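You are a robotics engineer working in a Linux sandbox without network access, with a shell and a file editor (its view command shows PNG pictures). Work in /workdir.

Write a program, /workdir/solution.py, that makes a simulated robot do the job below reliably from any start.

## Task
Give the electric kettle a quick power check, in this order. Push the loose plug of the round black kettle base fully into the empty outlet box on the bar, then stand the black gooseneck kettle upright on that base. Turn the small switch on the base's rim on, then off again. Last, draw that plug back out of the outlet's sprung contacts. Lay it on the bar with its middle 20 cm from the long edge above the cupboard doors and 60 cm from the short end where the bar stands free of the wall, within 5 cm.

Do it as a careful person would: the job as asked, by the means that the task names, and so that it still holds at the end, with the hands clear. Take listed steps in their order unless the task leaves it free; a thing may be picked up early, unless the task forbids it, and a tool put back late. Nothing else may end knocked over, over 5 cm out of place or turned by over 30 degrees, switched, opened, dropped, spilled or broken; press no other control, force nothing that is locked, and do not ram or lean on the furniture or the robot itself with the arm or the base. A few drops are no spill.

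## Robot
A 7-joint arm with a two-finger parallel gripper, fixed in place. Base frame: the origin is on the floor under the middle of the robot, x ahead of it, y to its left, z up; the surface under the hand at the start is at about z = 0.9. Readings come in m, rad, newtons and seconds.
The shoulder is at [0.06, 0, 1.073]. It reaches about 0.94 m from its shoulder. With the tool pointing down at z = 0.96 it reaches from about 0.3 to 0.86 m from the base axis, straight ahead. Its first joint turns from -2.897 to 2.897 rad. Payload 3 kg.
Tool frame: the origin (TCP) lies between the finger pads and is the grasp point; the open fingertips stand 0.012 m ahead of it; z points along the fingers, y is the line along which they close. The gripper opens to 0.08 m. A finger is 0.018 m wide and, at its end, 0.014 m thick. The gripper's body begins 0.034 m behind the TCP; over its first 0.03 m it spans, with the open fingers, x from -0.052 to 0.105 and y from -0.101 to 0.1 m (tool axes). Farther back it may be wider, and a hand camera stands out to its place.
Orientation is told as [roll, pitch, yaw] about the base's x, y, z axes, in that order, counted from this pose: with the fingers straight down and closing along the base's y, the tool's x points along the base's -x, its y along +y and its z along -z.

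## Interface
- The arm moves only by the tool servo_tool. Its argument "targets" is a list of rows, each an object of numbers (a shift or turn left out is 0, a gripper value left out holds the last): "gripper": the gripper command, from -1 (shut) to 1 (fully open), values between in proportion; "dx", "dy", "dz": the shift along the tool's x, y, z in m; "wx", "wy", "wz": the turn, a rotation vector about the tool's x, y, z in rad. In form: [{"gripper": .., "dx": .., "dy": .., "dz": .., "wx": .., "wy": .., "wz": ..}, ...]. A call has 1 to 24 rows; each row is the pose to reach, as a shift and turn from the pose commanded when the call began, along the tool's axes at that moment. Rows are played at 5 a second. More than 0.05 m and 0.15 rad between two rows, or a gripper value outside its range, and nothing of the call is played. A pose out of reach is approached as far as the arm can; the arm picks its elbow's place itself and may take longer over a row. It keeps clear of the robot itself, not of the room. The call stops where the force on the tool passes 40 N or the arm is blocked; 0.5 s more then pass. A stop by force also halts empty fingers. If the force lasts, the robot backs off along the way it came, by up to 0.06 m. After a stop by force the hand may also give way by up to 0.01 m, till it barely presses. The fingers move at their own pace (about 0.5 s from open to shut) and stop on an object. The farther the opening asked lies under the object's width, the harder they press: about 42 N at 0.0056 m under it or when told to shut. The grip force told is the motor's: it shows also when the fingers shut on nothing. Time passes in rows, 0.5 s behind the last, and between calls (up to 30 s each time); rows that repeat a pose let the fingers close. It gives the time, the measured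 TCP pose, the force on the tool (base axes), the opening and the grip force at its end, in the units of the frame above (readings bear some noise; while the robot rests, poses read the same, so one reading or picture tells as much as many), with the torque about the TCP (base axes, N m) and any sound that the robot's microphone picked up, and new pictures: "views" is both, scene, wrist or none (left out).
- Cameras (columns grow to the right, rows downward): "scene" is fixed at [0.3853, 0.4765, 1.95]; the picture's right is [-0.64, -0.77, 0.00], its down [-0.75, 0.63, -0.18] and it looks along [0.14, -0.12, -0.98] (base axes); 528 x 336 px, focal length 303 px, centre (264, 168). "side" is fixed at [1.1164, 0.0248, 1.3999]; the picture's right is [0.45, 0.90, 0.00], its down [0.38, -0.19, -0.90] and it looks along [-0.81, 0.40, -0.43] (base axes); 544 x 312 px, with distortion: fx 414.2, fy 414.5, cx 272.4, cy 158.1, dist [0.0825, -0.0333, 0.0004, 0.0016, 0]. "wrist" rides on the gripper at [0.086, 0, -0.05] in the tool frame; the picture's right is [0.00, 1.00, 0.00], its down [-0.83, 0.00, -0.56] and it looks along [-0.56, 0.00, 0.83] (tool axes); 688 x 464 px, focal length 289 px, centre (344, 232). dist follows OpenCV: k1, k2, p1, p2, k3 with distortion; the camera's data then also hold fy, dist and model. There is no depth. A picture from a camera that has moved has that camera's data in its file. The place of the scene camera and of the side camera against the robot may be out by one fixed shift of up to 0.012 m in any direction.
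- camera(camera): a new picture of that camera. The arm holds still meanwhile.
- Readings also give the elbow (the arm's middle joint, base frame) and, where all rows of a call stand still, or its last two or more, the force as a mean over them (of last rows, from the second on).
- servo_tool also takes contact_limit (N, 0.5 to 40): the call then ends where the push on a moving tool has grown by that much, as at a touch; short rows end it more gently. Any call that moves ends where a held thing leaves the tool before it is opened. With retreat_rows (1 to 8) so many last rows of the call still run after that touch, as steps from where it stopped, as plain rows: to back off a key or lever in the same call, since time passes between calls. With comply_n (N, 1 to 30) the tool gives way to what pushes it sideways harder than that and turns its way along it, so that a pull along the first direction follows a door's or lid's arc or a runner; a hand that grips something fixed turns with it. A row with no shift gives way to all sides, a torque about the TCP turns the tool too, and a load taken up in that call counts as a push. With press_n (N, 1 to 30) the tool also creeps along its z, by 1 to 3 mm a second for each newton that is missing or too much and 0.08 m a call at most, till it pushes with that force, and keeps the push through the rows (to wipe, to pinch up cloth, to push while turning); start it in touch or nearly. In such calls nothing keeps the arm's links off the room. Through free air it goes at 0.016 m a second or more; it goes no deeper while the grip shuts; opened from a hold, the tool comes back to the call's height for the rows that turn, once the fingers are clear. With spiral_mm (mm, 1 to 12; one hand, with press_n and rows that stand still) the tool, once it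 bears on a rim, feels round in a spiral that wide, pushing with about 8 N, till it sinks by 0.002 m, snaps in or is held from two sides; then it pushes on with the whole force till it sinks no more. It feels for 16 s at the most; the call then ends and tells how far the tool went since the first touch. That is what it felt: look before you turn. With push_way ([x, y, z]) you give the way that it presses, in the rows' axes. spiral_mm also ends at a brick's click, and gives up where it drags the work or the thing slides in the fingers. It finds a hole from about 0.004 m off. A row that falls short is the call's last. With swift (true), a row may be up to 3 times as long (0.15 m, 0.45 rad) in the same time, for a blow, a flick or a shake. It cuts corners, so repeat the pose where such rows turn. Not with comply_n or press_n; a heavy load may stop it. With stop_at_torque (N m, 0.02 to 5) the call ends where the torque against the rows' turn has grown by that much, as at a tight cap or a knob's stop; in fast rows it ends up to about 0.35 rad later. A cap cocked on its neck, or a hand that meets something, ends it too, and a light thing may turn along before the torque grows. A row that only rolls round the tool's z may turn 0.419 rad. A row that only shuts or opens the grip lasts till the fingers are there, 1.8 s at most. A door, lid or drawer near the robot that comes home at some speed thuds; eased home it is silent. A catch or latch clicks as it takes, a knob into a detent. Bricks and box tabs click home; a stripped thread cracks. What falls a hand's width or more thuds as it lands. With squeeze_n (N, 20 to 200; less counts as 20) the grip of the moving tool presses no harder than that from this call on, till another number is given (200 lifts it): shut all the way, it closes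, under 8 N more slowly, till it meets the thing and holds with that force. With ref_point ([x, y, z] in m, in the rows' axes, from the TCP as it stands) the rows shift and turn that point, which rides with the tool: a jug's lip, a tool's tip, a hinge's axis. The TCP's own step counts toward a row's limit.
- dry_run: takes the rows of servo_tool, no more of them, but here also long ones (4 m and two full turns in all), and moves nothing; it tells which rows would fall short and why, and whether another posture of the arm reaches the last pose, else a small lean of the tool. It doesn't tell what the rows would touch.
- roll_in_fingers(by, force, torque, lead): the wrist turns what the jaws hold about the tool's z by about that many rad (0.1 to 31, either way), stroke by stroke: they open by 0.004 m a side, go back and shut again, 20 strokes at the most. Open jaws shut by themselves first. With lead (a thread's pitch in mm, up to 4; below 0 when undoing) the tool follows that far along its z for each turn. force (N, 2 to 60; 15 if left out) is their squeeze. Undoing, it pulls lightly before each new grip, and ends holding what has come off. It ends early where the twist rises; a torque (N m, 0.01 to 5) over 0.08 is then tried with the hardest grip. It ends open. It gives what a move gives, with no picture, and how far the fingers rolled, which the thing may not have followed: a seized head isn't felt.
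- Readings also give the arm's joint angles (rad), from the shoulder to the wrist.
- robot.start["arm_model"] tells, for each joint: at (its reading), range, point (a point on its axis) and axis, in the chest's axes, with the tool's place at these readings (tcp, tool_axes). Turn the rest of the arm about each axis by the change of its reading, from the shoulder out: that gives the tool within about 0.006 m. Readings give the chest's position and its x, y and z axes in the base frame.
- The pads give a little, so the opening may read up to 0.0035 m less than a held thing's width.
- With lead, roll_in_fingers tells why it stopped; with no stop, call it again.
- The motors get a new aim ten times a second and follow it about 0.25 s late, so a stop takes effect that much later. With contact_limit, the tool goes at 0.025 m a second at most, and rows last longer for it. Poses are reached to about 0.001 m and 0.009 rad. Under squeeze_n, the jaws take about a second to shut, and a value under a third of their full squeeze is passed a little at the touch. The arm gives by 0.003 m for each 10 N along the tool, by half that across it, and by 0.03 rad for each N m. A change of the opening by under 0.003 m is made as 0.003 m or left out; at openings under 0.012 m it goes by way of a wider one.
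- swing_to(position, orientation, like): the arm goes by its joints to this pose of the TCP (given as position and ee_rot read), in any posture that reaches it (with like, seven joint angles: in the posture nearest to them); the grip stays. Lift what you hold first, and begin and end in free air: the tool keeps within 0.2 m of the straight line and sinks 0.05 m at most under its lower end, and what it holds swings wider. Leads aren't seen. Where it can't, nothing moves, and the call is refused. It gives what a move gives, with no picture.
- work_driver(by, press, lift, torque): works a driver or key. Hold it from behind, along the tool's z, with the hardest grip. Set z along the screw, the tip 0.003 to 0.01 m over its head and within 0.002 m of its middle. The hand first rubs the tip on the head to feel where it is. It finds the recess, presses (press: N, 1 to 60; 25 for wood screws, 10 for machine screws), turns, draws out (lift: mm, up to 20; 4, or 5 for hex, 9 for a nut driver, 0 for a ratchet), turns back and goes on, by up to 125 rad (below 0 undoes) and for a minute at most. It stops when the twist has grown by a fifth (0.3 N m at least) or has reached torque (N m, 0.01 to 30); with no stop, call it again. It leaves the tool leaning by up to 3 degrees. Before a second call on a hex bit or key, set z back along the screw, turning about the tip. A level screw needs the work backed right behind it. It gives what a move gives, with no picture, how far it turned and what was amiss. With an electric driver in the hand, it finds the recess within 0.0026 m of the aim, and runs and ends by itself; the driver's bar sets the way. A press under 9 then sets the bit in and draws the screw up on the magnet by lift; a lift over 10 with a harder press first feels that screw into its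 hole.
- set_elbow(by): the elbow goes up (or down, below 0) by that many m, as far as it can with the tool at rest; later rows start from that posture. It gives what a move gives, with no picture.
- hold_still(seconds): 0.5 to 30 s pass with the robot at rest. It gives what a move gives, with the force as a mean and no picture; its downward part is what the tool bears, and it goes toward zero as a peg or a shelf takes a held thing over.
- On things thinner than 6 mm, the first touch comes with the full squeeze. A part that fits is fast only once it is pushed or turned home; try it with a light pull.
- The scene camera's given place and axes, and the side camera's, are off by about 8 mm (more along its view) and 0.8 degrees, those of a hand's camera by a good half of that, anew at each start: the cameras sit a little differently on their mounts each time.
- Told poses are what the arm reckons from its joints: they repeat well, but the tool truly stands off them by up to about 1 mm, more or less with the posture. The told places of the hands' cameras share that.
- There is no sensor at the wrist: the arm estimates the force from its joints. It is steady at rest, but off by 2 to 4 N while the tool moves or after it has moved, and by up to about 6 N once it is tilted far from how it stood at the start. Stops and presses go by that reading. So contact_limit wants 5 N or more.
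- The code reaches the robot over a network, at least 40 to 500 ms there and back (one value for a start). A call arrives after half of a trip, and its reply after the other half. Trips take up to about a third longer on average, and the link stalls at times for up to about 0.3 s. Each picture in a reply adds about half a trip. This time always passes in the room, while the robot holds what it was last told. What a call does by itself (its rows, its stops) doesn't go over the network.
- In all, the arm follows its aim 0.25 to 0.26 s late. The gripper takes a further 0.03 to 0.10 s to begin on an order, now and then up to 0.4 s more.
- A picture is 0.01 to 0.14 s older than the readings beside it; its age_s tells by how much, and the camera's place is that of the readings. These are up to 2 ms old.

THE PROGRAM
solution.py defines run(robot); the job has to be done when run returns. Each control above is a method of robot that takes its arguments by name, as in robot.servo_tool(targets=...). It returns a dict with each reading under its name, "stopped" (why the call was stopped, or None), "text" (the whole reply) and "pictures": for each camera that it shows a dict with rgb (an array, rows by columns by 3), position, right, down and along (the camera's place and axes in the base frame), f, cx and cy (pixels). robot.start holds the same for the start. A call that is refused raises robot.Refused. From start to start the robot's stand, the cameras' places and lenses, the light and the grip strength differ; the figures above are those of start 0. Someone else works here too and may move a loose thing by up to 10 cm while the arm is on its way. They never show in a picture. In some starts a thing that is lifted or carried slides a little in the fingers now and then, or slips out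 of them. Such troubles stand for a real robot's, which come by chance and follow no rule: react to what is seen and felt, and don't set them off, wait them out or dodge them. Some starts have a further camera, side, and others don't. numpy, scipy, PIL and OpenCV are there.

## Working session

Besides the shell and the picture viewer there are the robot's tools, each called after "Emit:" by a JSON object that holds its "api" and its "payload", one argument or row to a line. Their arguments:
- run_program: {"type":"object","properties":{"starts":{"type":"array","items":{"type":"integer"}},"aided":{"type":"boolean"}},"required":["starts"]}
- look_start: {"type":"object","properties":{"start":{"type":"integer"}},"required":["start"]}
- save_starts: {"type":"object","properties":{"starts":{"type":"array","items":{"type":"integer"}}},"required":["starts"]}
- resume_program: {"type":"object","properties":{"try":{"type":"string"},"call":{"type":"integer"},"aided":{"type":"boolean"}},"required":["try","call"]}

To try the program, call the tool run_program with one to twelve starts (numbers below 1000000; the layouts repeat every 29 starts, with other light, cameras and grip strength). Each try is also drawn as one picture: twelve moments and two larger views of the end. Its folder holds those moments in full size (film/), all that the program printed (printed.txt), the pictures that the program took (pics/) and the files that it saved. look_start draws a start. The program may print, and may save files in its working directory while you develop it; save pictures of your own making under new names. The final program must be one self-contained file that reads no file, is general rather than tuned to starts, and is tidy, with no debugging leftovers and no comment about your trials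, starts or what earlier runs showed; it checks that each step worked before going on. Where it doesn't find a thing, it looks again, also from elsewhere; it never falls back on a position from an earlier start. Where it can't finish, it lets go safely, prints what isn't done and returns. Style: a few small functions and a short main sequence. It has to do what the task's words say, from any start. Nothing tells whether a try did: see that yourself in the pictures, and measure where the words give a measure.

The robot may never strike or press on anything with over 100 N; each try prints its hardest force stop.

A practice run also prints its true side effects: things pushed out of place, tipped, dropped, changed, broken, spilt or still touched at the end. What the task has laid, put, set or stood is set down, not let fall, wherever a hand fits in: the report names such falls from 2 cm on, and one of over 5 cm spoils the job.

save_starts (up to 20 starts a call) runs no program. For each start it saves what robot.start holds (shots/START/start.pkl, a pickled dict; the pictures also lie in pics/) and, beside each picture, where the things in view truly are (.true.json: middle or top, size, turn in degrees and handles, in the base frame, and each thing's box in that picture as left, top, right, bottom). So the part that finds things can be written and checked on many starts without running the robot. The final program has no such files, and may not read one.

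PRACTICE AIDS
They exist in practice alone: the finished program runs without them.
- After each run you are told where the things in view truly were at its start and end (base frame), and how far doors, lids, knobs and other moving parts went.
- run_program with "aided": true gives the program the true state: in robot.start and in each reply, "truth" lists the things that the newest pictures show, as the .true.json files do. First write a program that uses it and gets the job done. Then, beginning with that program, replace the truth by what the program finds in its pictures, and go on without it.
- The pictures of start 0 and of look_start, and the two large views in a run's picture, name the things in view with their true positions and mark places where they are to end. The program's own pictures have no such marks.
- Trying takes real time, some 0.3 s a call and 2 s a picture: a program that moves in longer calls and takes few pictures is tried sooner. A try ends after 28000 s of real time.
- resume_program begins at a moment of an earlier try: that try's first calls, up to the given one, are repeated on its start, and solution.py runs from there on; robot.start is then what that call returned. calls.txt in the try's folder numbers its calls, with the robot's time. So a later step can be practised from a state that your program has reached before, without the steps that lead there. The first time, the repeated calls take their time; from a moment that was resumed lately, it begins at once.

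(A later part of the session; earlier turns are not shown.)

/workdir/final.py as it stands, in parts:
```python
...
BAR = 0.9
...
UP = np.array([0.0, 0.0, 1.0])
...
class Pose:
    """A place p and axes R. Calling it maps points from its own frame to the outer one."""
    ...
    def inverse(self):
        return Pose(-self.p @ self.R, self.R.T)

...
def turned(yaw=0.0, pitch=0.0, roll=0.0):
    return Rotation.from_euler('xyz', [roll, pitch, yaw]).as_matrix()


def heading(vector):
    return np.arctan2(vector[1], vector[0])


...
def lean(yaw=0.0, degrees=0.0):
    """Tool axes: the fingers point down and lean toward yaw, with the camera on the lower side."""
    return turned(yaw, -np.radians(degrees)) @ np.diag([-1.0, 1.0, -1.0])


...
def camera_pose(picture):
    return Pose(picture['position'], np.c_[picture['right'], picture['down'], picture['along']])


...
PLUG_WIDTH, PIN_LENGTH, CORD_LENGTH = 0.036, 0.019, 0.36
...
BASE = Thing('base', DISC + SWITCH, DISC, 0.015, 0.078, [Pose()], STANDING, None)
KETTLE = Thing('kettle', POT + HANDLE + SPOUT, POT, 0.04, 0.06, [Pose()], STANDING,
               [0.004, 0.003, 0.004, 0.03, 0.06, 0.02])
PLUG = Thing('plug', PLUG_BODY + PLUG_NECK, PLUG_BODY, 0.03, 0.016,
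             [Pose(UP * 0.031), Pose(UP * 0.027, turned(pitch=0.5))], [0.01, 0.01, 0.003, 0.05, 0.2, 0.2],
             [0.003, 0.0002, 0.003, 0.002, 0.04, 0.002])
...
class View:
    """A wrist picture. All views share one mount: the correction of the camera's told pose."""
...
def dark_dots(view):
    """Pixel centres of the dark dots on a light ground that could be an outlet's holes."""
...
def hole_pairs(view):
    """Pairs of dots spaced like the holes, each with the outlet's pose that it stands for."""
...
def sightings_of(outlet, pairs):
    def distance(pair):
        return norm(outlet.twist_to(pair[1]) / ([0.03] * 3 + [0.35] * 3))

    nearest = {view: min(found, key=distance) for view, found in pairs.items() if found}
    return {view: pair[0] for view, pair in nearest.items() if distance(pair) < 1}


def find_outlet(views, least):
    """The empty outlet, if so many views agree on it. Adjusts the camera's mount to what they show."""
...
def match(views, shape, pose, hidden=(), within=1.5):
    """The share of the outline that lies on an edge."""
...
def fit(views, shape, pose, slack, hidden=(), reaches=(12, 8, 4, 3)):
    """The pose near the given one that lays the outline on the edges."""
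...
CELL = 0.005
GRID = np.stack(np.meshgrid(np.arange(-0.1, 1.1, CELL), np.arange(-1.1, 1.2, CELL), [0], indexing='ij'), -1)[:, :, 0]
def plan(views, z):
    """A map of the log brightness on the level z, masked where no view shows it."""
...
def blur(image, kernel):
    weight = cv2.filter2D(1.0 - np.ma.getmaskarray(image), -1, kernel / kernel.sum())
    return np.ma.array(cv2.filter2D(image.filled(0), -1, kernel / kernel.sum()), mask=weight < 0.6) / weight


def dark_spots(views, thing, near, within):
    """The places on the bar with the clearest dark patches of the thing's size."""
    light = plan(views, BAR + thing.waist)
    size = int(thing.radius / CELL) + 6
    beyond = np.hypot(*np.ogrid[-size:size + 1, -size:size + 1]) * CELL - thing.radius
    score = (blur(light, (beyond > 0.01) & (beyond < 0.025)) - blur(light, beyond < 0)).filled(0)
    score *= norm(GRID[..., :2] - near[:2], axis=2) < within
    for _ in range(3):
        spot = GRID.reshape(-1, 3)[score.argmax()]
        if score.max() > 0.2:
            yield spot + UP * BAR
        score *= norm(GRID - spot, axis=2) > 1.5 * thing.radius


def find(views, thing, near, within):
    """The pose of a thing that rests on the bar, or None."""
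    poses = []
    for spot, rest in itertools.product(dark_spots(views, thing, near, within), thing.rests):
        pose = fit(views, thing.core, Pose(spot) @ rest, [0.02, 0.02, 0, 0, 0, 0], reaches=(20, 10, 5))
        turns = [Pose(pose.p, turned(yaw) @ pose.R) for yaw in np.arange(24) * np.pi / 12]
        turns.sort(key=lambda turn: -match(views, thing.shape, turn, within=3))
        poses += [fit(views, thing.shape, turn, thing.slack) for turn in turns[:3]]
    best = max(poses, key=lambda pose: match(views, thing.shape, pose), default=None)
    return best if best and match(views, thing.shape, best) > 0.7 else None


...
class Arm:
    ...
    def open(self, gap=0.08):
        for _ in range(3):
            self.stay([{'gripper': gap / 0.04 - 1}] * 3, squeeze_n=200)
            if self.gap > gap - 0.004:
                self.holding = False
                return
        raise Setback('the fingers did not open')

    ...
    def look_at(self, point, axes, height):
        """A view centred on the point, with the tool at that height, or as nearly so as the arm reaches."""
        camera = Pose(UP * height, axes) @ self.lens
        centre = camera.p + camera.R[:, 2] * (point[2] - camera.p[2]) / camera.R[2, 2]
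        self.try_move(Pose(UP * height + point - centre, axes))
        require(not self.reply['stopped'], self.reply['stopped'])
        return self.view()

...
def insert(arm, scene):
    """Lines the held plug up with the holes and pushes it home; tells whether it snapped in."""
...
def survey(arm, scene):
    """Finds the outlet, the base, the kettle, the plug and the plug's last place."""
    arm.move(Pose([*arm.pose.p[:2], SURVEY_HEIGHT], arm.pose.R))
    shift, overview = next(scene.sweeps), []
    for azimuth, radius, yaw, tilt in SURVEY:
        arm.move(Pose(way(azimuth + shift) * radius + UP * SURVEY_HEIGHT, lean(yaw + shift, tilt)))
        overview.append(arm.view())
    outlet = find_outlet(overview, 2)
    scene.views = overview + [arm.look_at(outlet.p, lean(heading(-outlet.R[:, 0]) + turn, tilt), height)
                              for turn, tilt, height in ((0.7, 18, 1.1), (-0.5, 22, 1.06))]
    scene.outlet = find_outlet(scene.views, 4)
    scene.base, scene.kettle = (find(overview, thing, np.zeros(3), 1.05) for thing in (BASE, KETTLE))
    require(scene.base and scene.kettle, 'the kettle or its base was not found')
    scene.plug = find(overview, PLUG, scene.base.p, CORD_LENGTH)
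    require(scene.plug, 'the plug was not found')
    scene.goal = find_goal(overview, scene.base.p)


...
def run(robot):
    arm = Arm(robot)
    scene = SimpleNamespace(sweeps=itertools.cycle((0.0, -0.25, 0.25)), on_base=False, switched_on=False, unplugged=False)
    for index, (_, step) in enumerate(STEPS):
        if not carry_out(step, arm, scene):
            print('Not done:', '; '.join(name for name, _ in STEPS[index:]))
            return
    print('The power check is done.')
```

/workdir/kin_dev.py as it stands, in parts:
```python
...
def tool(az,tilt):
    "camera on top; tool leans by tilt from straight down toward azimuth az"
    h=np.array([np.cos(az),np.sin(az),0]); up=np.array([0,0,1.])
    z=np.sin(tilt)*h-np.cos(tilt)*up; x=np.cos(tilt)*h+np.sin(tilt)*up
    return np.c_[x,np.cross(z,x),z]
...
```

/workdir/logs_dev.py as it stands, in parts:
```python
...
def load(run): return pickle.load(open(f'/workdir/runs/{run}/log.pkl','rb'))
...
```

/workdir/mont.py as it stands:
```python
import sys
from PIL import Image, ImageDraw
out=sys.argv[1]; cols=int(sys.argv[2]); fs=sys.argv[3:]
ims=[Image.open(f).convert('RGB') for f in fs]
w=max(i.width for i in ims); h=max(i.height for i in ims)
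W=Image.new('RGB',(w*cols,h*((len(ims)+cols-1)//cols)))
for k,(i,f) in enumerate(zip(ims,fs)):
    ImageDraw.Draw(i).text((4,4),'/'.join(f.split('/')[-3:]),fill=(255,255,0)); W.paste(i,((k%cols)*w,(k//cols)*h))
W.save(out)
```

View /tmp/m1.png

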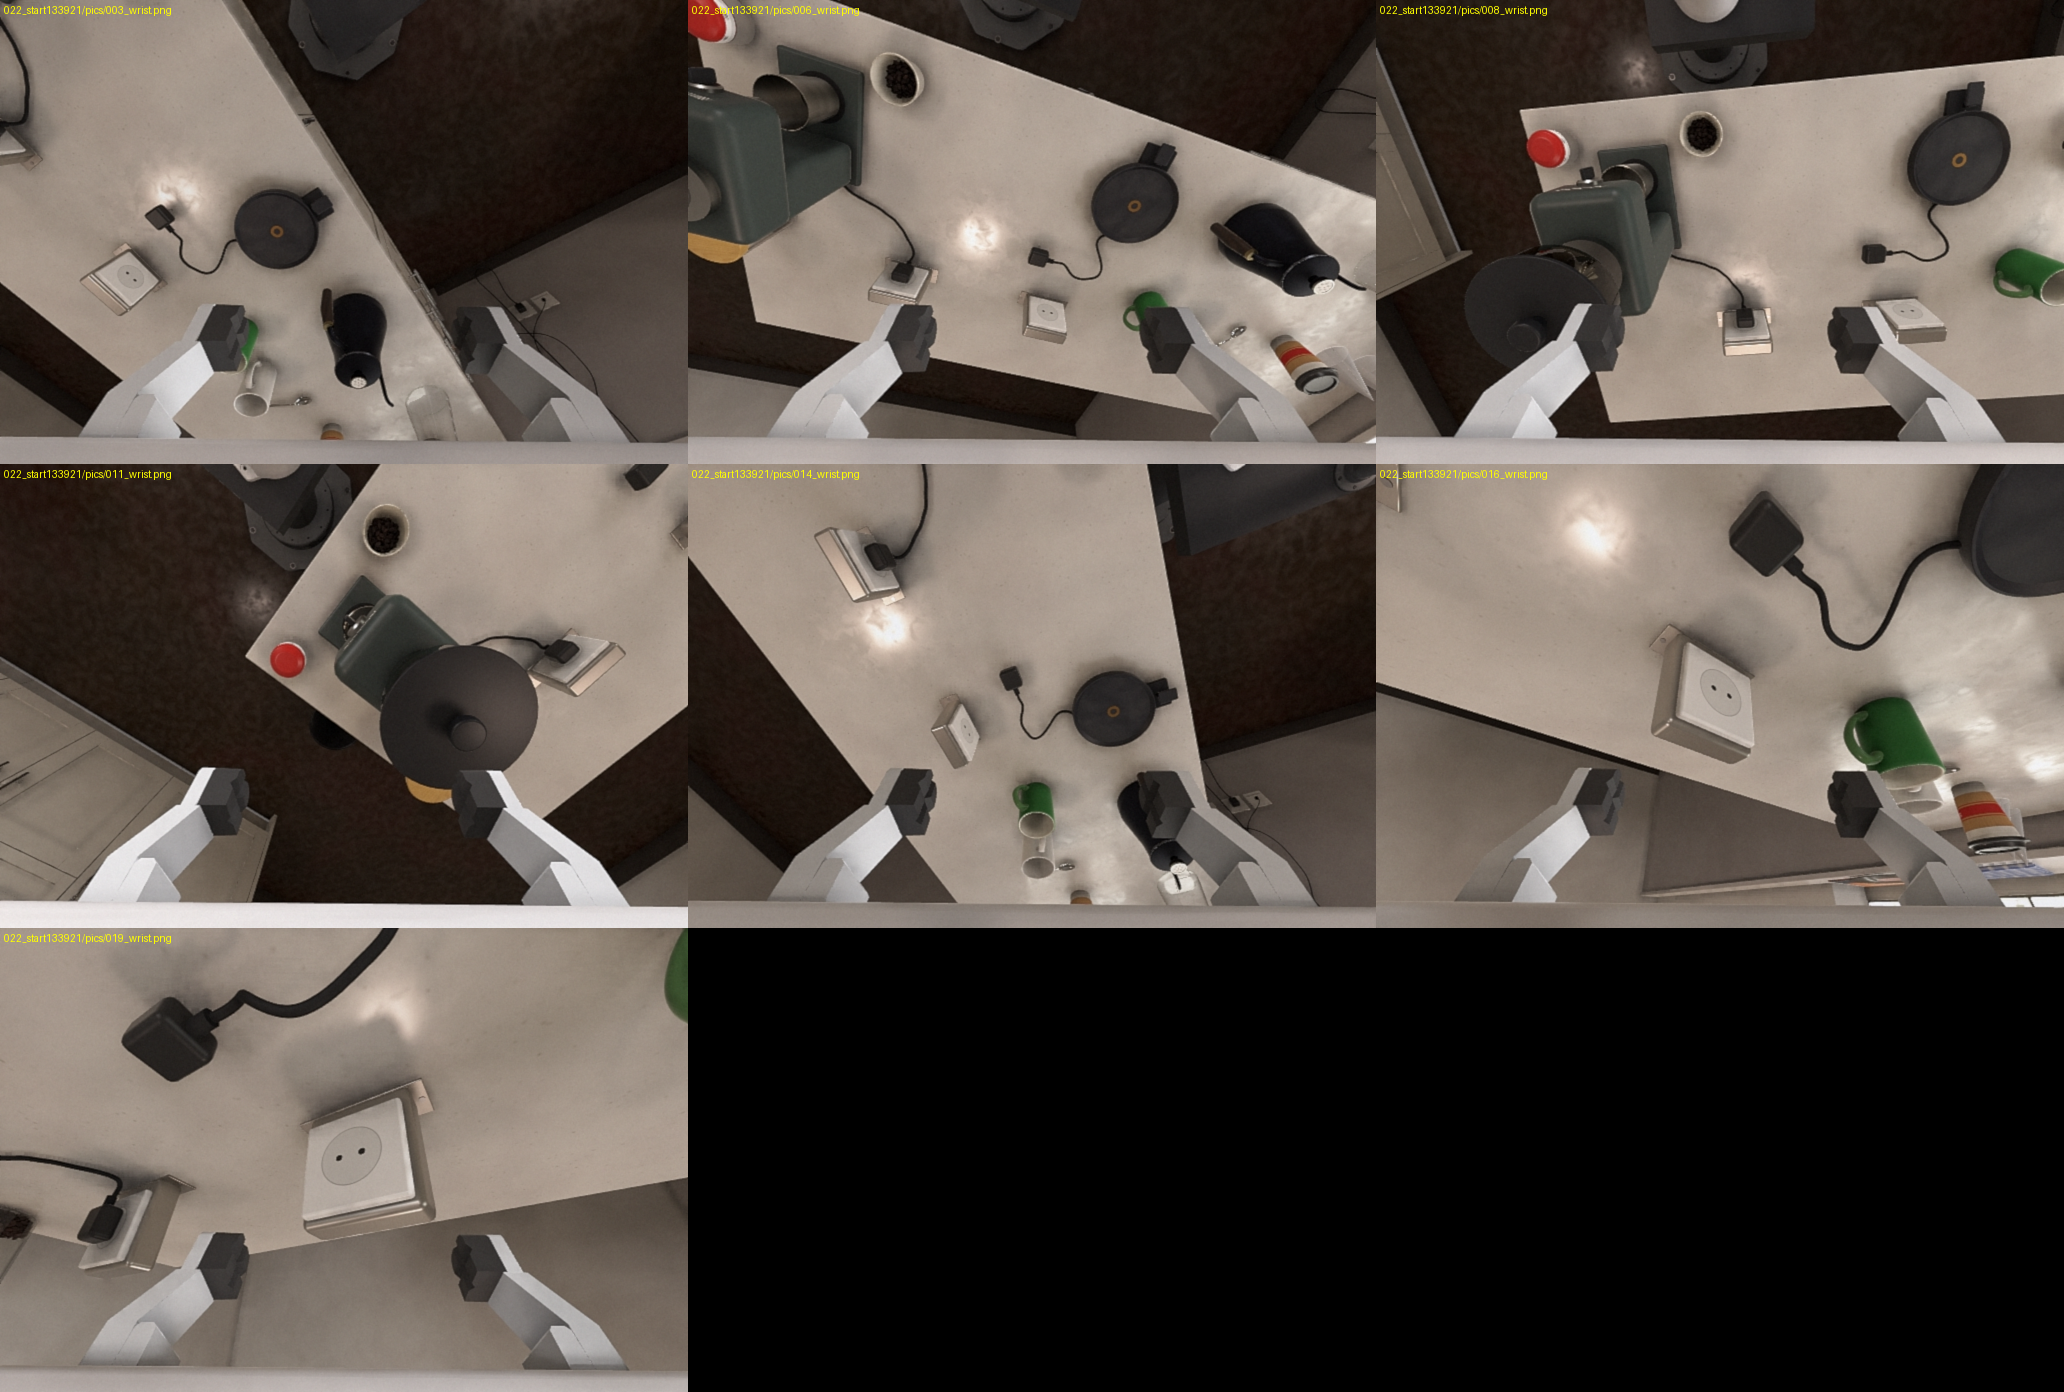

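```bash
cd /workdir && cat > off_dev.py <<'EOF'
import sys, json, glob, importlib, os
sys.path.insert(0,'/workdir')
import numpy as np, cv2
from scipy.spatial.transform import Rotation
F=importlib.import_module(os.environ.get('MOD','final'))
np.set_printoptions(precision=3,suppress=True,linewidth=200)
def pic(path):
    j=json.load(open(path[:-4]+'.json')); j['rgb']=cv2.imread(path)[:,:,::-1]; return j
_right=np.array([0,1.,0]); _al=np.array([-0.56,0,0.83]); _al/=np.linalg.norm(_al)
def lens_of(run):
    return F.Pose([0.086,0,-0.05],np.c_[_right,np.cross(_al,_right),_al])
def views(run,gap=0.08):
    m=np.zeros(6); out=[]
    for f in sorted(glob.glob(f'/workdir/runs/{run}/pics/*_wrist.png')):
        p=pic(f); tool=F.camera_pose(p)@lens_of(run).inverse()
        r={'pictures':{'wrist':p},'position':tool.p,'ee_rot':Rotation.from_matrix(tool.R@F.lean()).as_euler('xyz'),'finger_gap':gap}
        v=F.View(r,m); v.name=os.path.basename(f)[:3]; v.rgb=p['rgb']; v.tool=tool; out.append(v)
    return out,m
EOF
cat > /tmp/t1.py <<'EOF'
from off_dev import *
from final import *
vs,m=views('022_start133921')
print([v.name for v in vs])
def explain(ov,thing,near=np.zeros(3),within=1.05):
    for spot in dark_spots(ov,thing,near,within):
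        for rest in thing.rests:
            pose = fit(ov, thing.core, Pose(spot) @ rest, [0.02, 0.02, 0, 0, 0, 0], reaches=(20, 10, 5))
            turns = [Pose(pose.p, turned(yaw) @ pose.R) for yaw in np.arange(24) * np.pi / 12]
            turns.sort(key=lambda turn: -match(ov, thing.shape, turn, within=3))
            for t in turns[:3]:
                p=fit(ov, thing.shape, t, thing.slack)
                print('  ',thing.name,spot,p.p,round(np.degrees(heading(p.R[:,0]))),round(match(ov,thing.shape,p),2),[round(match([v],thing.shape,p),2) for v in ov])
o=find_outlet(vs[1:6],2); print(o.p,m)
o=find_outlet(vs[1:8],4); print(o.p,m)
explain(vs[1:6],BASE); explain(vs[1:6],KETTLE)
for v in vs[8:13]:
    print(v.name,len(dark_dots(v)),[(p[1].p,round(np.degrees(heading(p[1].R[:,0])))) for p in hole_pairs(v)])
EOF
PYTHONPATH=/workdir python /tmp/t1.py
```

```text
Traceback (most recent call last):
  File "/tmp/t1.py", line 1, in <module>
    from off_dev import *
  File "/workdir/off_dev.py", line 3, in <module>
    import numpy as np, cv2
ModuleNotFoundError: No module named 'cv2'
```

```bash
cd /workdir && echo "PP=$PYTHONPATH"; PYTHONPATH=/workdir:$PYTHONPATH python /tmp/t1.py
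```

```text
['000', '003', '006', '008', '011', '014', '016', '019', '027', '030', '032', '035', '038', '045', '048', '051', '053', '056', '058', '061', '067', '070', '075', '078', '084', '086', '094', '101', '103', '106', '108', '112', '114', '118', '121', '124', '134', '137', '178', '181']
[0.713 0.339 0.962] [ 0.001  0.002 -0.013 -0.002 -0.005 -0.009]
[0.714 0.341 0.962] [-0.003  0.004 -0.014 -0.     0.    -0.011]
   base [0.42 0.7  0.9 ] [0.432 0.709 0.9  ] 62 0.37 [np.float64(0.41), np.float64(0.44), np.float64(0.3), np.float64(0.0), np.float64(0.0)]
   base [0.42 0.7  0.9 ] [0.432 0.709 0.9  ] 62 0.37 [np.float64(0.42), np.float64(0.43), np.float64(0.33), np.float64(0.0), np.float64(0.0)]
   base [0.42 0.7  0.9 ] [0.433 0.708 0.9  ] 88 0.38 [np.float64(0.34), np.float64(0.45), np.float64(0.33), np.float64(0.0), np.float64(0.14)]
   base [ 0.675 -0.775  0.9  ] [ 0.681 -0.742  0.9  ] -103 0.3 [np.float64(0.0), np.float64(0.0), np.float64(0.24), np.float64(0.34), np.float64(0.0)]
   base [ 0.675 -0.775  0.9  ] [ 0.685 -0.751  0.9  ] 23 0.27 [np.float64(0.0), np.float64(0.0), np.float64(0.26), np.float64(0.27), np.float64(0.0)]
   base [ 0.675 -0.775  0.9  ] [ 0.682 -0.742  0.9  ] -10 0.29 [np.float64(0.0), np.float64(0.0), np.float64(0.28), np.float64(0.31), np.float64(0.0)]
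   base [0.445 0.815 0.9  ] [0.461 0.828 0.9  ] -86 0.21 [np.float64(0.33), np.float64(0.2), np.float64(0.0), np.float64(0.0), np.float64(0.0)]
   base [0.445 0.815 0.9  ] [0.461 0.825 0.9  ] 98 0.21 [np.float64(0.28), np.float64(0.23), np.float64(0.0), np.float64(0.0), np.float64(0.0)]
   base [0.445 0.815 0.9  ] [0.461 0.828 0.9  ] -85 0.21 [np.float64(0.32), np.float64(0.21), np.float64(0.0), np.float64(0.0), np.float64(0.0)]
   kettle [0.41  0.665 0.9  ] [0.42  0.701 0.899] 90 0.96 [np.float64(0.99), np.float64(0.93), np.float64(0.03), np.float64(0.0), np.float64(1.0)]
   kettle [0.41  0.665 0.9  ] [0.42  0.701 0.899] -96 0.85 [np.float64(0.82), np.float64(0.86), np.float64(0.0), np.float64(0.0), np.float64(0.91)]
   kettle [0.41  0.665 0.9  ] [0.42  0.701 0.899] -111 0.81 [np.float64(0.8), np.float64(0.88), np.float64(0.0), np.float64(0.0), np.float64(0.65)]
   kettle [0.445 0.775 0.9  ] [0.42  0.701 0.899] 90 0.96 [np.float64(0.99), np.float64(0.93), np.float64(0.03), np.float64(0.0), np.float64(1.0)]
   kettle [0.445 0.775 0.9  ] [0.42  0.701 0.899] -96 0.85 [np.float64(0.82), np.float64(0.86), np.float64(0.0), np.float64(0.0), np.float64(0.91)]
   kettle [0.445 0.775 0.9  ] [0.42  0.701 0.899] -112 0.81 [np.float64(0.8), np.float64(0.88), np.float64(0.0), np.float64(0.0), np.float64(0.65)]
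   kettle [ 0.65  -0.765  0.9  ] [ 0.678 -0.787  0.9  ] 82 0.15 [np.float64(0.0), np.float64(0.0), np.float64(0.21), np.float64(0.11), np.float64(0.0)]
   kettle [ 0.65  -0.765  0.9  ] [ 0.686 -0.791  0.9  ] 141 0.22 [np.float64(0.0), np.float64(0.0), np.float64(0.25), np.float64(0.2), np.float64(0.0)]
   kettle [ 0.65  -0.765  0.9  ] [ 0.681 -0.791  0.9  ] 139 0.21 [np.float64(0.0), np.float64(0.0), np.float64(0.24), np.float64(0.19), np.float64(0.0)]
027 9 []
030 16 [(array([ 0.313, -0.035,  0.962]), 16), (array([ 0.321, -0.05 ,  0.962]), 40), (array([ 0.335, -0.053,  0.962]), 114), (array([0.714, 0.34 , 0.962]), -177)]
032 12 [(array([ 0.635, -0.04 ,  0.962]), 152)]
035 29 [(array([ 0.084, -0.842,  0.962]), 157), (array([ 0.037, -0.863,  0.962]), 153)]
038 10 [(array([0.714, 0.34 , 0.962]), -179)]
```

```bash
cd /workdir && cat > /tmp/t2.py <<'EOF'
from off_dev import *
from final import *
import re
from multiprocessing import Pool
runs=sorted(os.path.basename(d) for d in glob.glob('runs/02[0-2]_*')+glob.glob('runs/019_*')+glob.glob('runs/017_*'))
def spots(views,thing,near,within,n=8):
    light = plan(views, BAR + thing.waist)
    size = int(thing.radius / CELL) + 6
    beyond = np.hypot(*np.ogrid[-size:size + 1, -size:size + 1]) * CELL - thing.radius
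    score = (blur(light, (beyond > 0.01) & (beyond < 0.025)) - blur(light, beyond < 0)).filled(0)
    score *= norm(GRID[..., :2] - near[:2], axis=2) < within
    for _ in range(n):
        spot = GRID.reshape(-1, 3)[score.argmax()]
        yield spot,score.max()
        score *= norm(GRID - spot, axis=2) > 1.5 * thing.radius
def one(run):
    vs,m=views(run)
    ov=vs[1:6]
    o=find_outlet(vs[1:8],4)
    pairs={v:list(hole_pairs(v)) for v in ov}
    seen=''.join('x' if v in sightings_of(o,pairs) else '.' for v in ov)
    off=np.r_[np.round((o.p[:2]-[0.715,0.34])/0.05)*0.05,0]
    out=[run,seen,sum(len(p) for p in pairs.values())]
    for thing,true,tol,near,w in ((BASE,[0.435,0.425,0],0.03,np.zeros(3),1.05),(KETTLE,[0.42,0.70,0],0.06,np.zeros(3),1.05),(PLUG,[0.6,0.28,0],0.02,off+[0.435,0.425,0],CORD_LENGTH)):
        S=list(spots(ov,thing,near,w))
        k=[i for i,(s,c) in enumerate(S) if norm(s-true-off)<tol]
        out.append((thing.name,k[0] if k else None,round(float(S[k[0]][1]),2) if k else None,round(float(S[3][1]),2)))
    return out
with Pool(4) as P:
    for r in P.imap(one,runs): print(*r,flush=True)
EOF
nproc; python /tmp/t2.py
```

```text
2
017_start10 xxx.x 10 ('base', 2, 0.8, 0.67) ('kettle', 0, 1.17, 0.79) ('plug', 0, 1.17, 0.78)
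017_start11 xxx.x 9 ('base', 2, 0.72, 0.66) ('kettle', 0, 1.07, 0.67) ('plug', 0, 1.08, 0.77)
017_start6 xx..x 35 ('base', 2, 0.79, 0.65) ('kettle', 0, 1.13, 0.65) ('plug', 0, 1.1, 0.83)
017_start7 xxx.x 18 ('base', 2, 0.76, 0.75) ('kettle', 0, 1.14, 0.75) ('plug', 0, 1.14, 0.81)
017_start8 xxx.x 17 ('base', 2, 0.83, 0.65) ('kettle', 0, 1.2, 0.7) ('plug', 0, 1.03, 0.82)
017_start9 xx..x 10 ('base', 2, 0.77, 0.63) ('kettle', 0, 1.15, 0.76) ('plug', 0, 1.08, 0.82)
019_start12 xx..x 21 ('base', 2, 0.82, 0.6) ('kettle', 1, 0.92, 0.6) ('plug', 0, 1.03, 0.69)
019_start14 xxx.. 6 ('base', 2, 0.79, 0.68) ('kettle', 0, 1.17, 0.67) ('plug', 0, 1.06, 0.76)
019_start15 xx... 5 ('base', 2, 0.81, 0.61) ('kettle', 0, 1.1, 0.61) ('plug', 0, 1.0, 0.71)
019_start16 xxx.x 16 ('base', 2, 0.71, 0.7) ('kettle', 0, 1.14, 0.76) ('plug', 0, 1.13, 0.79)
019_start17 xxx.x 18 ('base', 1, 0.84, 0.69) ('kettle', 0, 1.13, 0.74) ('plug', 0, 1.17, 0.8)
019_start18 xxx.. 7 ('base', 2, 0.77, 0.66) ('kettle', 0, 1.13, 0.65) ('plug', 0, 1.05, 0.75)
020_start101 xxx.x 13 ('base', 2, 0.77, 0.69) ('kettle', 0, 1.22, 0.72) ('plug', 0, 1.1, 0.79)
020_start102 xx..x 13 ('base', 2, 0.84, 0.65) ('kettle', 1, 0.98, 0.7) ('plug', 0, 1.14, 0.72)
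020_start103 xxx.x 12 ('base', 2, 0.79, 0.66) ('kettle', 0, 1.16, 0.75) ('plug', 0, 1.09, 0.8)
020_start104 xxx.x 11 ('base', 2, 0.78, 0.68) ('kettle', 0, 1.16, 0.75) ('plug', 0, 1.16, 0.83)
020_start105 xxx.x 12 ('base', 2, 0.81, 0.66) ('kettle', 0, 1.14, 0.72) ('plug', 0, 1.07, 0.75)
020_start106 xxx.x 11 ('base', 2, 0.81, 0.64) ('kettle', 0, 1.12, 0.67) ('plug', 0, 1.1, 0.73)
020_start107 xxx.x 17 ('base', 2, 0.76, 0.64) ('kettle', 0, 1.16, 0.79) ('plug', 0, 1.06, 0.8)
020_start108 xxx.x 60 ('base', 2, 0.74, 0.71) ('kettle', 0, 1.21, 0.73) ('plug', 0, 0.99, 0.79)
020_start109 xxx.x 10 ('base', 2, 0.79, 0.67) ('kettle', 0, 1.22, 0.71) ('plug', 0, 1.07, 0.71)
020_start110 xxx.x 16 ('base', 2, 0.8, 0.69) ('kettle', 0, 1.15, 0.7) ('plug', 0, 1.19, 0.76)
020_start111 xxx.. 13 ('base', 2, 0.77, 0.66) ('kettle', 0, 1.1, 0.66) ('plug', 0, 1.08, 0.72)
020_start112 xxx.x 24 ('base', 2, 0.83, 0.68) ('kettle', 0, 1.13, 0.71) ('plug', 0, 1.02, 0.8)
021_start10 xxx.x 7 ('base', 2, 0.78, 0.68) ('kettle', 0, 1.16, 0.81) ('plug', 0, 1.15, 0.78)
021_start8 xxx.x 11 ('base', 2, 0.79, 0.67) ('kettle', 0, 1.22, 0.7) ('plug', 0, 1.02, 0.81)
022_start11416 xxx.x 10 ('base', 2, 0.77, 0.69) ('kettle', 0, 1.15, 0.68) ('plug', 0, 1.07, 0.72)
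022_start133921 xxx.x 9 ('base', 3, 0.78, 0.78) ('kettle', 0, 1.1, 0.69) ('plug', 0, 1.09, 0.75)
022_start2113 xxx.x 12 ('base', 2, 0.76, 0.69) ('kettle', 0, 1.23, 0.72) ('plug', 0, 1.08, 0.82)
022_start23517 xxx.x 10 ('base', 2, 0.78, 0.63) ('kettle', 0, 1.14, 0.72) ('plug', 0, 1.05, 0.73)
022_start270022 xx..x 15 ('base', 2, 0.78, 0.6) ('kettle', 0, 1.07, 0.67) ('plug', 0, 1.07, 0.74)
022_start41618 xx..x 19 ('base', 2, 0.83, 0.62) ('kettle', 0, 1.04, 0.71) ('plug', 0, 1.05, 0.72)
022_start512123 xx..x 17 ('base', 2, 0.76, 0.64) ('kettle', 0, 1.11, 0.68) ('plug', 0, 1.01, 0.78)
022_start5214 xxx.x 8 ('base', 2, 0.75, 0.64) ('kettle', 0, 1.14, 0.66) ('plug', 0, 1.03, 0.72)
022_start67719 xxx.x 14 ('base', 2, 0.78, 0.65) ('kettle', 0, 1.17, 0.73) ('plug', 0, 1.06, 0.77)
022_start7315 xxx.x 16 ('base', 2, 0.79, 0.67) ('kettle', 0, 1.16, 0.77) ('plug', 0, 1.04, 0.78)
022_start804224 xxx.x 8 ('base', 2, 0.82, 0.7) ('kettle', 0, 1.21, 0.7) ('plug', 0, 1.03, 0.78)
022_start90820 xxx.x 13 ('base', 2, 0.76, 0.69) ('kettle', 0, 1.19, 0.72) ('plug', 0, 1.08, 0.79)
```

```bash
cd /workdir && P=runs/022_start133921/pics; python mont.py /tmp/m2.png 3 $P/027_wrist.png $P/030_wrist.png $P/032_wrist.png $P/035_wrist.png $P/038_wrist.png
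```

```text
(no output)
```

View /tmp/m2.png

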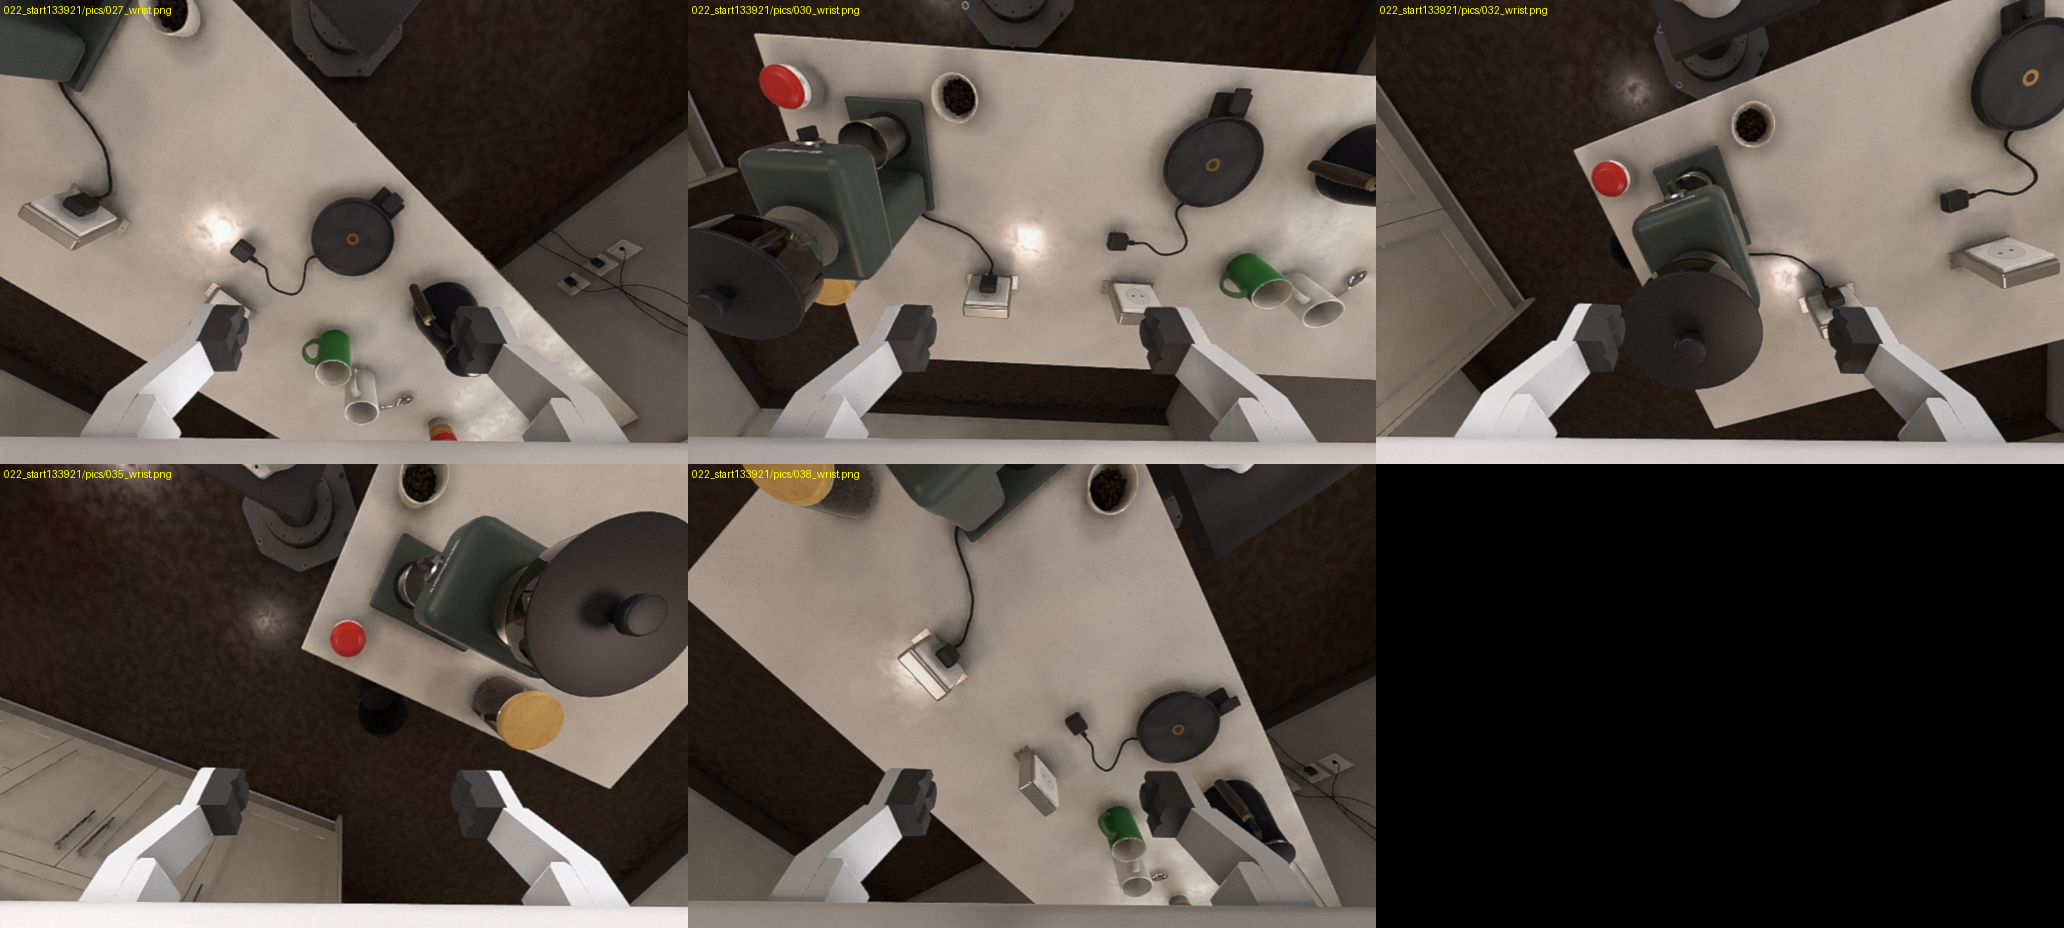

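```bash
cd /workdir && cat > /tmp/t3.py <<'EOF'
from off_dev import *
from final import *
from multiprocessing import Pool
runs=sorted(os.path.basename(d) for d in glob.glob('runs/022_*')+glob.glob('runs/019_*'))
def spots(light,thing,near,within,mode,n=8):
    size = int(thing.radius / CELL) + 6
    x,y=np.ogrid[-size:size + 1, -size:size + 1]
    beyond = np.hypot(x,y) * CELL - thing.radius
    ring=(beyond > 0.01) & (beyond < 0.025)
    if mode=='old':
        score = (blur(light, ring) - blur(light, beyond < 0)).filled(0)
    elif mode=='half':
        score = (np.ma.min(np.ma.stack([blur(light, ring & h) for h in (x>0,x<0,y>0,y<0)]),axis=0) - blur(light, beyond < 0)).filled(0)
    elif mode=='clip':
        l=np.ma.maximum(light,np.percentile(light.compressed(),85)-1.1)
        score = (blur(l, ring) - blur(l, beyond < 0)).filled(0)
    elif mode=='both':
        l=np.ma.maximum(light,np.percentile(light.compressed(),85)-1.1)
        score = (np.ma.min(np.ma.stack([blur(l, ring & h) for h in (x>0,x<0,y>0,y<0)]),axis=0) - blur(l, beyond < 0)).filled(0)
    score *= norm(GRID[..., :2] - near[:2], axis=2) < within
    for _ in range(n):
        spot = GRID.reshape(-1, 3)[score.argmax()]
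        yield spot,score.max()
        score *= norm(GRID - spot, axis=2) > 1.5 * thing.radius
def one(run):
    vs,m=views(run)
    ov=vs[1:6]
    o=find_outlet(vs[1:8],4)
    off=np.r_[np.round((o.p[:2]-[0.715,0.34])/0.05)*0.05,0]
    out=[run[4:].ljust(12)]
    for thing,true,tol,near,w in ((BASE,[0.435,0.425,0],0.03,np.zeros(3),1.05),(KETTLE,[0.42,0.70,0],0.06,np.zeros(3),1.05),(PLUG,[0.6,0.28,0],0.02,off+[0.435,0.425,0],CORD_LENGTH)):
      light = plan(ov, BAR + thing.waist)
      out.append('|')
      for mode in ('half','clip','both'):
        S=list(spots(light,thing,near,w,mode))
        k=[i for i,(s,c) in enumerate(S) if norm(s-true-off)<tol]
        out.append('%s %.2f/%.2f '%(k[0],S[k[0]][1],S[4][1]) if k else '-----------')
    return out
with Pool(2) as P:
    for r in P.imap(one,runs): print(*r,flush=True)
EOF
python /tmp/t3.py
```

```text
start12      | 1 0.72/0.50  0 0.71/0.48  0 0.62/0.31  | 1 0.63/0.39  4 0.47/0.47  3 0.25/0.24  | 0 0.98/0.25  0 0.89/0.39  0 0.85/0.22 
start14      | 1 0.69/0.39  0 0.67/0.44  0 0.60/0.32  | 0 0.95/0.49  3 0.50/0.45  5 0.32/0.33  | 0 1.01/0.23  0 0.90/0.37  0 0.86/0.19 
start15      | 1 0.70/0.42  0 0.69/0.45  0 0.61/0.38  | 0 0.85/0.35  5 0.44/0.45  3 0.24/0.24  | 0 0.95/0.29  0 0.87/0.37  0 0.82/0.19 
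start16      | 1 0.61/0.49  1 0.66/0.45  1 0.57/0.30  | 0 0.86/0.48  2 0.58/0.48  3 0.37/0.36  | 0 1.09/0.30  0 0.87/0.42  0 0.83/0.21 
start17      | 1 0.71/0.40  0 0.70/0.47  0 0.59/0.32  | 0 0.92/0.49  2 0.48/0.47  5 0.27/0.28  | 0 1.13/0.26  0 0.94/0.40  0 0.89/0.20 
start18      | 1 0.68/0.40  0 0.69/0.47  0 0.62/0.38  | 0 0.84/0.53  3 0.49/0.49  5 0.30/0.33  | 0 0.99/0.23  0 0.90/0.38  0 0.84/0.16 
start11416   | 1 0.66/0.38  0 0.67/0.43  0 0.58/0.35  | 0 0.94/0.46  3 0.51/0.46  4 0.33/0.33  | 0 1.05/0.24  0 0.90/0.38  0 0.87/0.21 
start133921  | 1 0.69/0.37  1 0.68/0.45  0 0.59/0.30  | 0 0.91/0.43  2 0.53/0.46  3 0.35/0.33  | 0 1.07/0.25  0 0.90/0.39  0 0.88/0.22 
start2113    | 1 0.62/0.35  0 0.63/0.43  1 0.53/0.33  | 0 0.99/0.43  3 0.47/0.45  3 0.30/0.28  | 0 1.03/0.29  0 0.86/0.38  0 0.82/0.19 
start23517   | 1 0.68/0.36  1 0.67/0.44  1 0.58/0.32  | 0 0.89/0.46  2 0.55/0.48  3 0.35/0.34  | 0 1.02/0.25  0 0.87/0.40  0 0.84/0.20 
start270022  | 1 0.68/0.37  0 0.70/0.47  0 0.61/0.31  | 0 0.80/0.36  2 0.49/0.46  3 0.26/0.20  | 0 1.05/0.25  0 0.92/0.39  0 0.90/0.21 
start41618   | 1 0.70/0.42  0 0.72/0.46  0 0.62/0.35  | 0 0.77/0.36  5 0.43/0.46  4 0.26/0.26  | 0 0.99/0.28  0 0.90/0.38  0 0.84/0.19 
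start512123  | 1 0.63/0.46  0 0.70/0.50  0 0.58/0.34  | 0 0.81/0.39  5 0.43/0.44  4 0.23/0.23  | 0 0.95/0.28  0 0.83/0.40  0 0.78/0.18 
start5214    | 1 0.64/0.40  0 0.68/0.45  0 0.60/0.35  | 0 0.92/0.49  3 0.52/0.46  4 0.32/0.32  | 0 0.99/0.24  0 0.90/0.38  0 0.85/0.20 
start67719   | 1 0.66/0.42  0 0.62/0.49  0 0.53/0.36  | 0 0.90/0.45  3 0.47/0.46  3 0.30/0.28  | 0 1.01/0.27  0 0.81/0.38  0 0.76/0.17 
start7315    | 1 0.66/0.47  0 0.65/0.48  0 0.55/0.35  | 0 0.85/0.46  4 0.45/0.45  5 0.27/0.30  | 0 0.98/0.25  0 0.87/0.37  0 0.81/0.18 
start804224  | 1 0.68/0.41  0 0.66/0.48  0 0.55/0.31  | 0 1.02/0.52  3 0.47/0.46  4 0.27/0.27  | 0 1.01/0.24  0 0.84/0.38  0 0.80/0.17 
start90820   | 1 0.63/0.40  0 0.67/0.42  1 0.56/0.35  | 0 0.98/0.50  2 0.52/0.47  5 0.33/0.33  | 0 1.05/0.28  0 0.90/0.40  0 0.87/0.21 
```

```bash
cd /workdir && cmp final.py solution.py && cmp final.py good1_dev.py && python - <<'EOF'
s=open('final.py').read()
old=s[s.index("def dark_spots("):s.index("def find(views")]
new='''def dark_spots(views, thing, near, within):
    """The places on the bar with the clearest patches of the thing's size that are darker than all sides round them."""
    light = plan(views, BAR + thing.waist)
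    size = int(thing.radius / CELL) + 6
    x, y = np.ogrid[-size:size + 1, -size:size + 1]
    beyond = np.hypot(x, y) * CELL - thing.radius
    sides = [blur(light, (beyond > 0.01) & (beyond < 0.025) & side) for side in (x > 0, x < 0, y > 0, y < 0)]
    score = (np.ma.stack(sides).min(0) - blur(light, beyond < 0)).filled(0)
    score *= norm(GRID[..., :2] - near[:2], axis=2) < within
    for _ in range(5):
        spot = GRID.reshape(-1, 3)[score.argmax()]
        if score.max() > 0.15:
            yield spot + UP * BAR
        score *= norm(GRID - spot, axis=2) > 1.5 * thing.radius


'''
s=s.replace(old,new)
s=s.replace('''    outlet = find_outlet(overview, 2)
    scene.views = overview + [arm.look_at(outlet.p, lean(heading(-outlet.R[:, 0]) + turn, tilt), height)
                              for turn, tilt, height in ((0.7, 18, 1.1), (-0.5, 22, 1.06))]
''','''    scene.views += overview
    outlet = find_outlet(scene.views, 2)
    scene.views += [arm.look_at(outlet.p, lean(heading(-outlet.R[:, 0]) + turn, tilt), height)
                    for turn, tilt, height in ((0.7, 18, 1.1), (-0.5, 22, 1.06))]
''')
s=s.replace('''    scene = SimpleNamespace(sweeps=itertools.cycle((0.0, -0.25, 0.25)), on_base=False, switched_on=False, unplugged=False)
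''','''    scene = SimpleNamespace(sweeps=itertools.cycle((0.0, 0.25, -0.25)), views=[],
                            on_base=False, switched_on=False, unplugged=False)
''')
open('final.py','w').write(s)
EOF
diff good1_dev.py final.py
cat > /tmp/t4.py <<'EOF'
from off_dev import *
from final import *
import time
from multiprocessing import Pool
runs=sorted(os.path.basename(d) for d in glob.glob('runs/022_*')+glob.glob('runs/020_*'))
def rep(vs,thing,near,within,true):
    p=find(vs,thing,near,within)
    return 'NONE' if not p else '%4.1fmm %4d %.2f'%(norm((p.p[:2]-true[:2]))*1e3,np.degrees(heading(p.R[:,0])),match(vs,thing.shape,p))
def one(run):
    vs,m=views(run)
    ov=vs[1:6]
    pairs={v:list(hole_pairs(v)) for v in ov}
    guesses=[p[1] for v in ov for p in pairs[v]]
    o=find_outlet(vs[1:8],4)
    false=max([len(sightings_of(g,pairs)) for g in guesses if norm(g.p-o.p)>0.04] or [0])
    off=np.r_[np.round((o.p[:2]-[0.715,0.34])/0.05)*0.05,0]
    t=time.process_time()
    out=[run[4:].ljust(12),'true',len(sightings_of(o,pairs)),'false',false,'|',rep(ov,BASE,np.zeros(3),1.05,off+[0.435,0.425,0]),'|',rep(ov,KETTLE,np.zeros(3),1.05,off+[0.42,0.7,0]),'|',rep(ov,PLUG,off+[0.435,0.425,0],CORD_LENGTH,off+[0.6,0.28,0])]
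    out.append('%.0fs |'%(time.process_time()-t))
    if len(vs)<35:
        out+= [rep(vs[8:10],PLUG,off+[0.6,0.28,0],0.05,off+[0.6,0.28,0]),'|',rep(vs[-2:],PLUG,off+[0.49,0.25,0],0.05,off+[0.492,0.254,0])]
    return out
with Pool(2) as P:
    for r in P.imap(one,runs): print(*r,flush=True)
EOF
OMP_NUM_THREADS=1 timeout 570 python /tmp/t4.py
```

```text
339c339
<     """The places on the bar with the clearest dark patches of the thing's size."""
---
>     """The places on the bar with the clearest patches of the thing's size that are darker than all sides round them."""
342,343c342,345
<     beyond = np.hypot(*np.ogrid[-size:size + 1, -size:size + 1]) * CELL - thing.radius
<     score = (blur(light, (beyond > 0.01) & (beyond < 0.025)) - blur(light, beyond < 0)).filled(0)
---
>     x, y = np.ogrid[-size:size + 1, -size:size + 1]
>     beyond = np.hypot(x, y) * CELL - thing.radius
>     sides = [blur(light, (beyond > 0.01) & (beyond < 0.025) & side) for side in (x > 0, x < 0, y > 0, y < 0)]
>     score = (np.ma.stack(sides).min(0) - blur(light, beyond < 0)).filled(0)
345c347
<     for _ in range(3):
---
>     for _ in range(5):
347c349
<         if score.max() > 0.2:
---
>         if score.max() > 0.15:
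650,652c652,655
<     outlet = find_outlet(overview, 2)
<     scene.views = overview + [arm.look_at(outlet.p, lean(heading(-outlet.R[:, 0]) + turn, tilt), height)
<                               for turn, tilt, height in ((0.7, 18, 1.1), (-0.5, 22, 1.06))]
---
>     scene.views += overview
>     outlet = find_outlet(scene.views, 2)
>     scene.views += [arm.look_at(outlet.p, lean(heading(-outlet.R[:, 0]) + turn, tilt), height)
>                     for turn, tilt, height in ((0.7, 18, 1.1), (-0.5, 22, 1.06))]
741c744,745
<     scene = SimpleNamespace(sweeps=itertools.cycle((0.0, -0.25, 0.25)), on_base=False, switched_on=False, unplugged=False)
---
>     scene = SimpleNamespace(sweeps=itertools.cycle((0.0, 0.25, -0.25)), views=[],
>                             on_base=False, switched_on=False, unplugged=False)
start101     true 4 false 1 |  0.6mm  179 0.99 |  0.2mm   90 0.96 |  0.8mm   89 0.98 24s |  0.4mm   90 0.97 |  3.6mm   67 0.98
start102     true 3 false 1 |  1.7mm  179 0.99 |  1.0mm   90 0.92 |  2.5mm   90 0.99 24s |  1.5mm   90 0.97 |  9.9mm   68 0.97
start103     true 4 false 1 |  0.7mm  179 0.98 |  0.6mm   89 0.93 |  0.6mm   89 1.00 24s |  0.7mm   90 0.98 |  3.7mm   67 0.98
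start104     true 4 false 1 |  0.9mm  179 0.99 |  0.8mm   90 0.97 |  1.3mm   89 0.99 25s |  1.0mm   90 0.97 |  7.6mm   66 0.97
start105     true 4 false 1 |  1.2mm  179 0.99 |  1.5mm   90 0.93 |  0.9mm   89 1.00 25s |  0.7mm   89 0.98 |  4.2mm   66 0.98
start106     true 4 false 1 |  0.3mm  179 0.99 |  1.0mm   90 0.96 |  1.0mm   89 0.99 26s |  1.1mm   90 0.97 |  2.8mm   68 0.98
start107     true 4 false 1 |  0.8mm  179 0.98 |  0.3mm   90 0.94 |  1.1mm   89 1.00 26s |  1.1mm   90 0.98 |  8.5mm   67 0.98
start108     true 4 false 2 |  1.1mm  179 0.99 |  1.1mm   90 0.97 |  0.8mm   89 0.99 26s |  1.0mm   90 0.98 |  3.1mm   67 0.94
start109     true 4 false 2 |  1.7mm  179 0.99 |  2.4mm   90 0.96 |  2.3mm   90 1.00 28s |  1.8mm   89 0.97 |  7.7mm   62 0.91
start110     true 4 false 1 |  1.2mm  179 0.99 |  1.6mm   90 0.96 |  1.8mm   90 0.99 28s |  1.9mm   90 0.97 |  7.7mm   67 0.98
start111     true 3 false 1 |  0.5mm  179 0.99 |  0.6mm   89 0.96 |  0.4mm   88 1.00 27s |  0.8mm   90 0.98 |  2.3mm   66 0.98
start112     true 4 false 1 |  1.5mm  179 0.99 |  1.2mm   90 0.96 |  1.0mm   89 0.99 29s |  0.9mm   90 0.97 |  1.7mm   67 0.93
start11416   true 4 false 1 |  0.7mm  179 0.99 |  1.2mm   90 0.96 |  1.2mm   89 0.99 28s |  1.3mm   90 0.98 |  3.3mm   68 0.98
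start133921  true 4 false 1 |  0.9mm  179 0.98 |  1.4mm   90 0.96 |  1.5mm   88 1.00 27s |
start2113    true 4 false 1 |  0.6mm  179 0.99 |  1.5mm   89 0.96 |  0.8mm   90 0.99 28s |  0.8mm   89 0.97 |  4.0mm   67 0.97
start23517   true 4 false 1 |  1.7mm  179 0.99 |  1.8mm   89 0.96 |  1.3mm   89 0.99 28s |  1.4mm   90 0.98 |  2.9mm   69 0.95
start270022  true 3 false 1 |  1.1mm  179 0.99 |  1.5mm   90 0.94 |  1.5mm   89 1.00 27s |  1.8mm   89 0.99 |  5.8mm   67 0.98
start41618   true 3 false 1 |  0.7mm  179 0.99 |  1.0mm   90 0.92 |  0.4mm   89 0.99 28s |  0.1mm   90 0.97 |  6.1mm   67 0.98
start512123  true 3 false 1 |  0.4mm  179 0.99 |  0.7mm   90 0.93 |  1.1mm   90 1.00 28s |  0.6mm   89 0.97 |  5.7mm   66 0.94
start5214    true 4 false 1 |  1.3mm  179 0.99 |  1.7mm   90 0.96 |  1.8mm   89 0.99 28s |  1.7mm   90 0.98 |  4.6mm   67 0.98
start67719   true 4 false 1 |  1.4mm  179 0.98 |  1.6mm   90 0.92 |  1.5mm   90 1.00 27s |  1.2mm   90 0.99 |  7.5mm   68 0.98
start7315    true 4 false 1 |  0.7mm  179 0.98 |  0.8mm   90 0.94 |  1.6mm   90 1.00 27s |  0.9mm   90 0.98 |  4.5mm   66 0.98
start804224  true 4 false 1 |  1.5mm  179 0.99 |  1.8mm   90 0.97 |  2.0mm   89 0.99 28s |  2.2mm   90 0.99 |  5.3mm   67 0.98
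start90820   true 4 false 1 |  2.0mm  179 0.99 |  2.7mm   90 0.95 |  2.7mm   89 0.99 28s |  2.8mm   90 0.98 |  9.0mm   66 0.97
```

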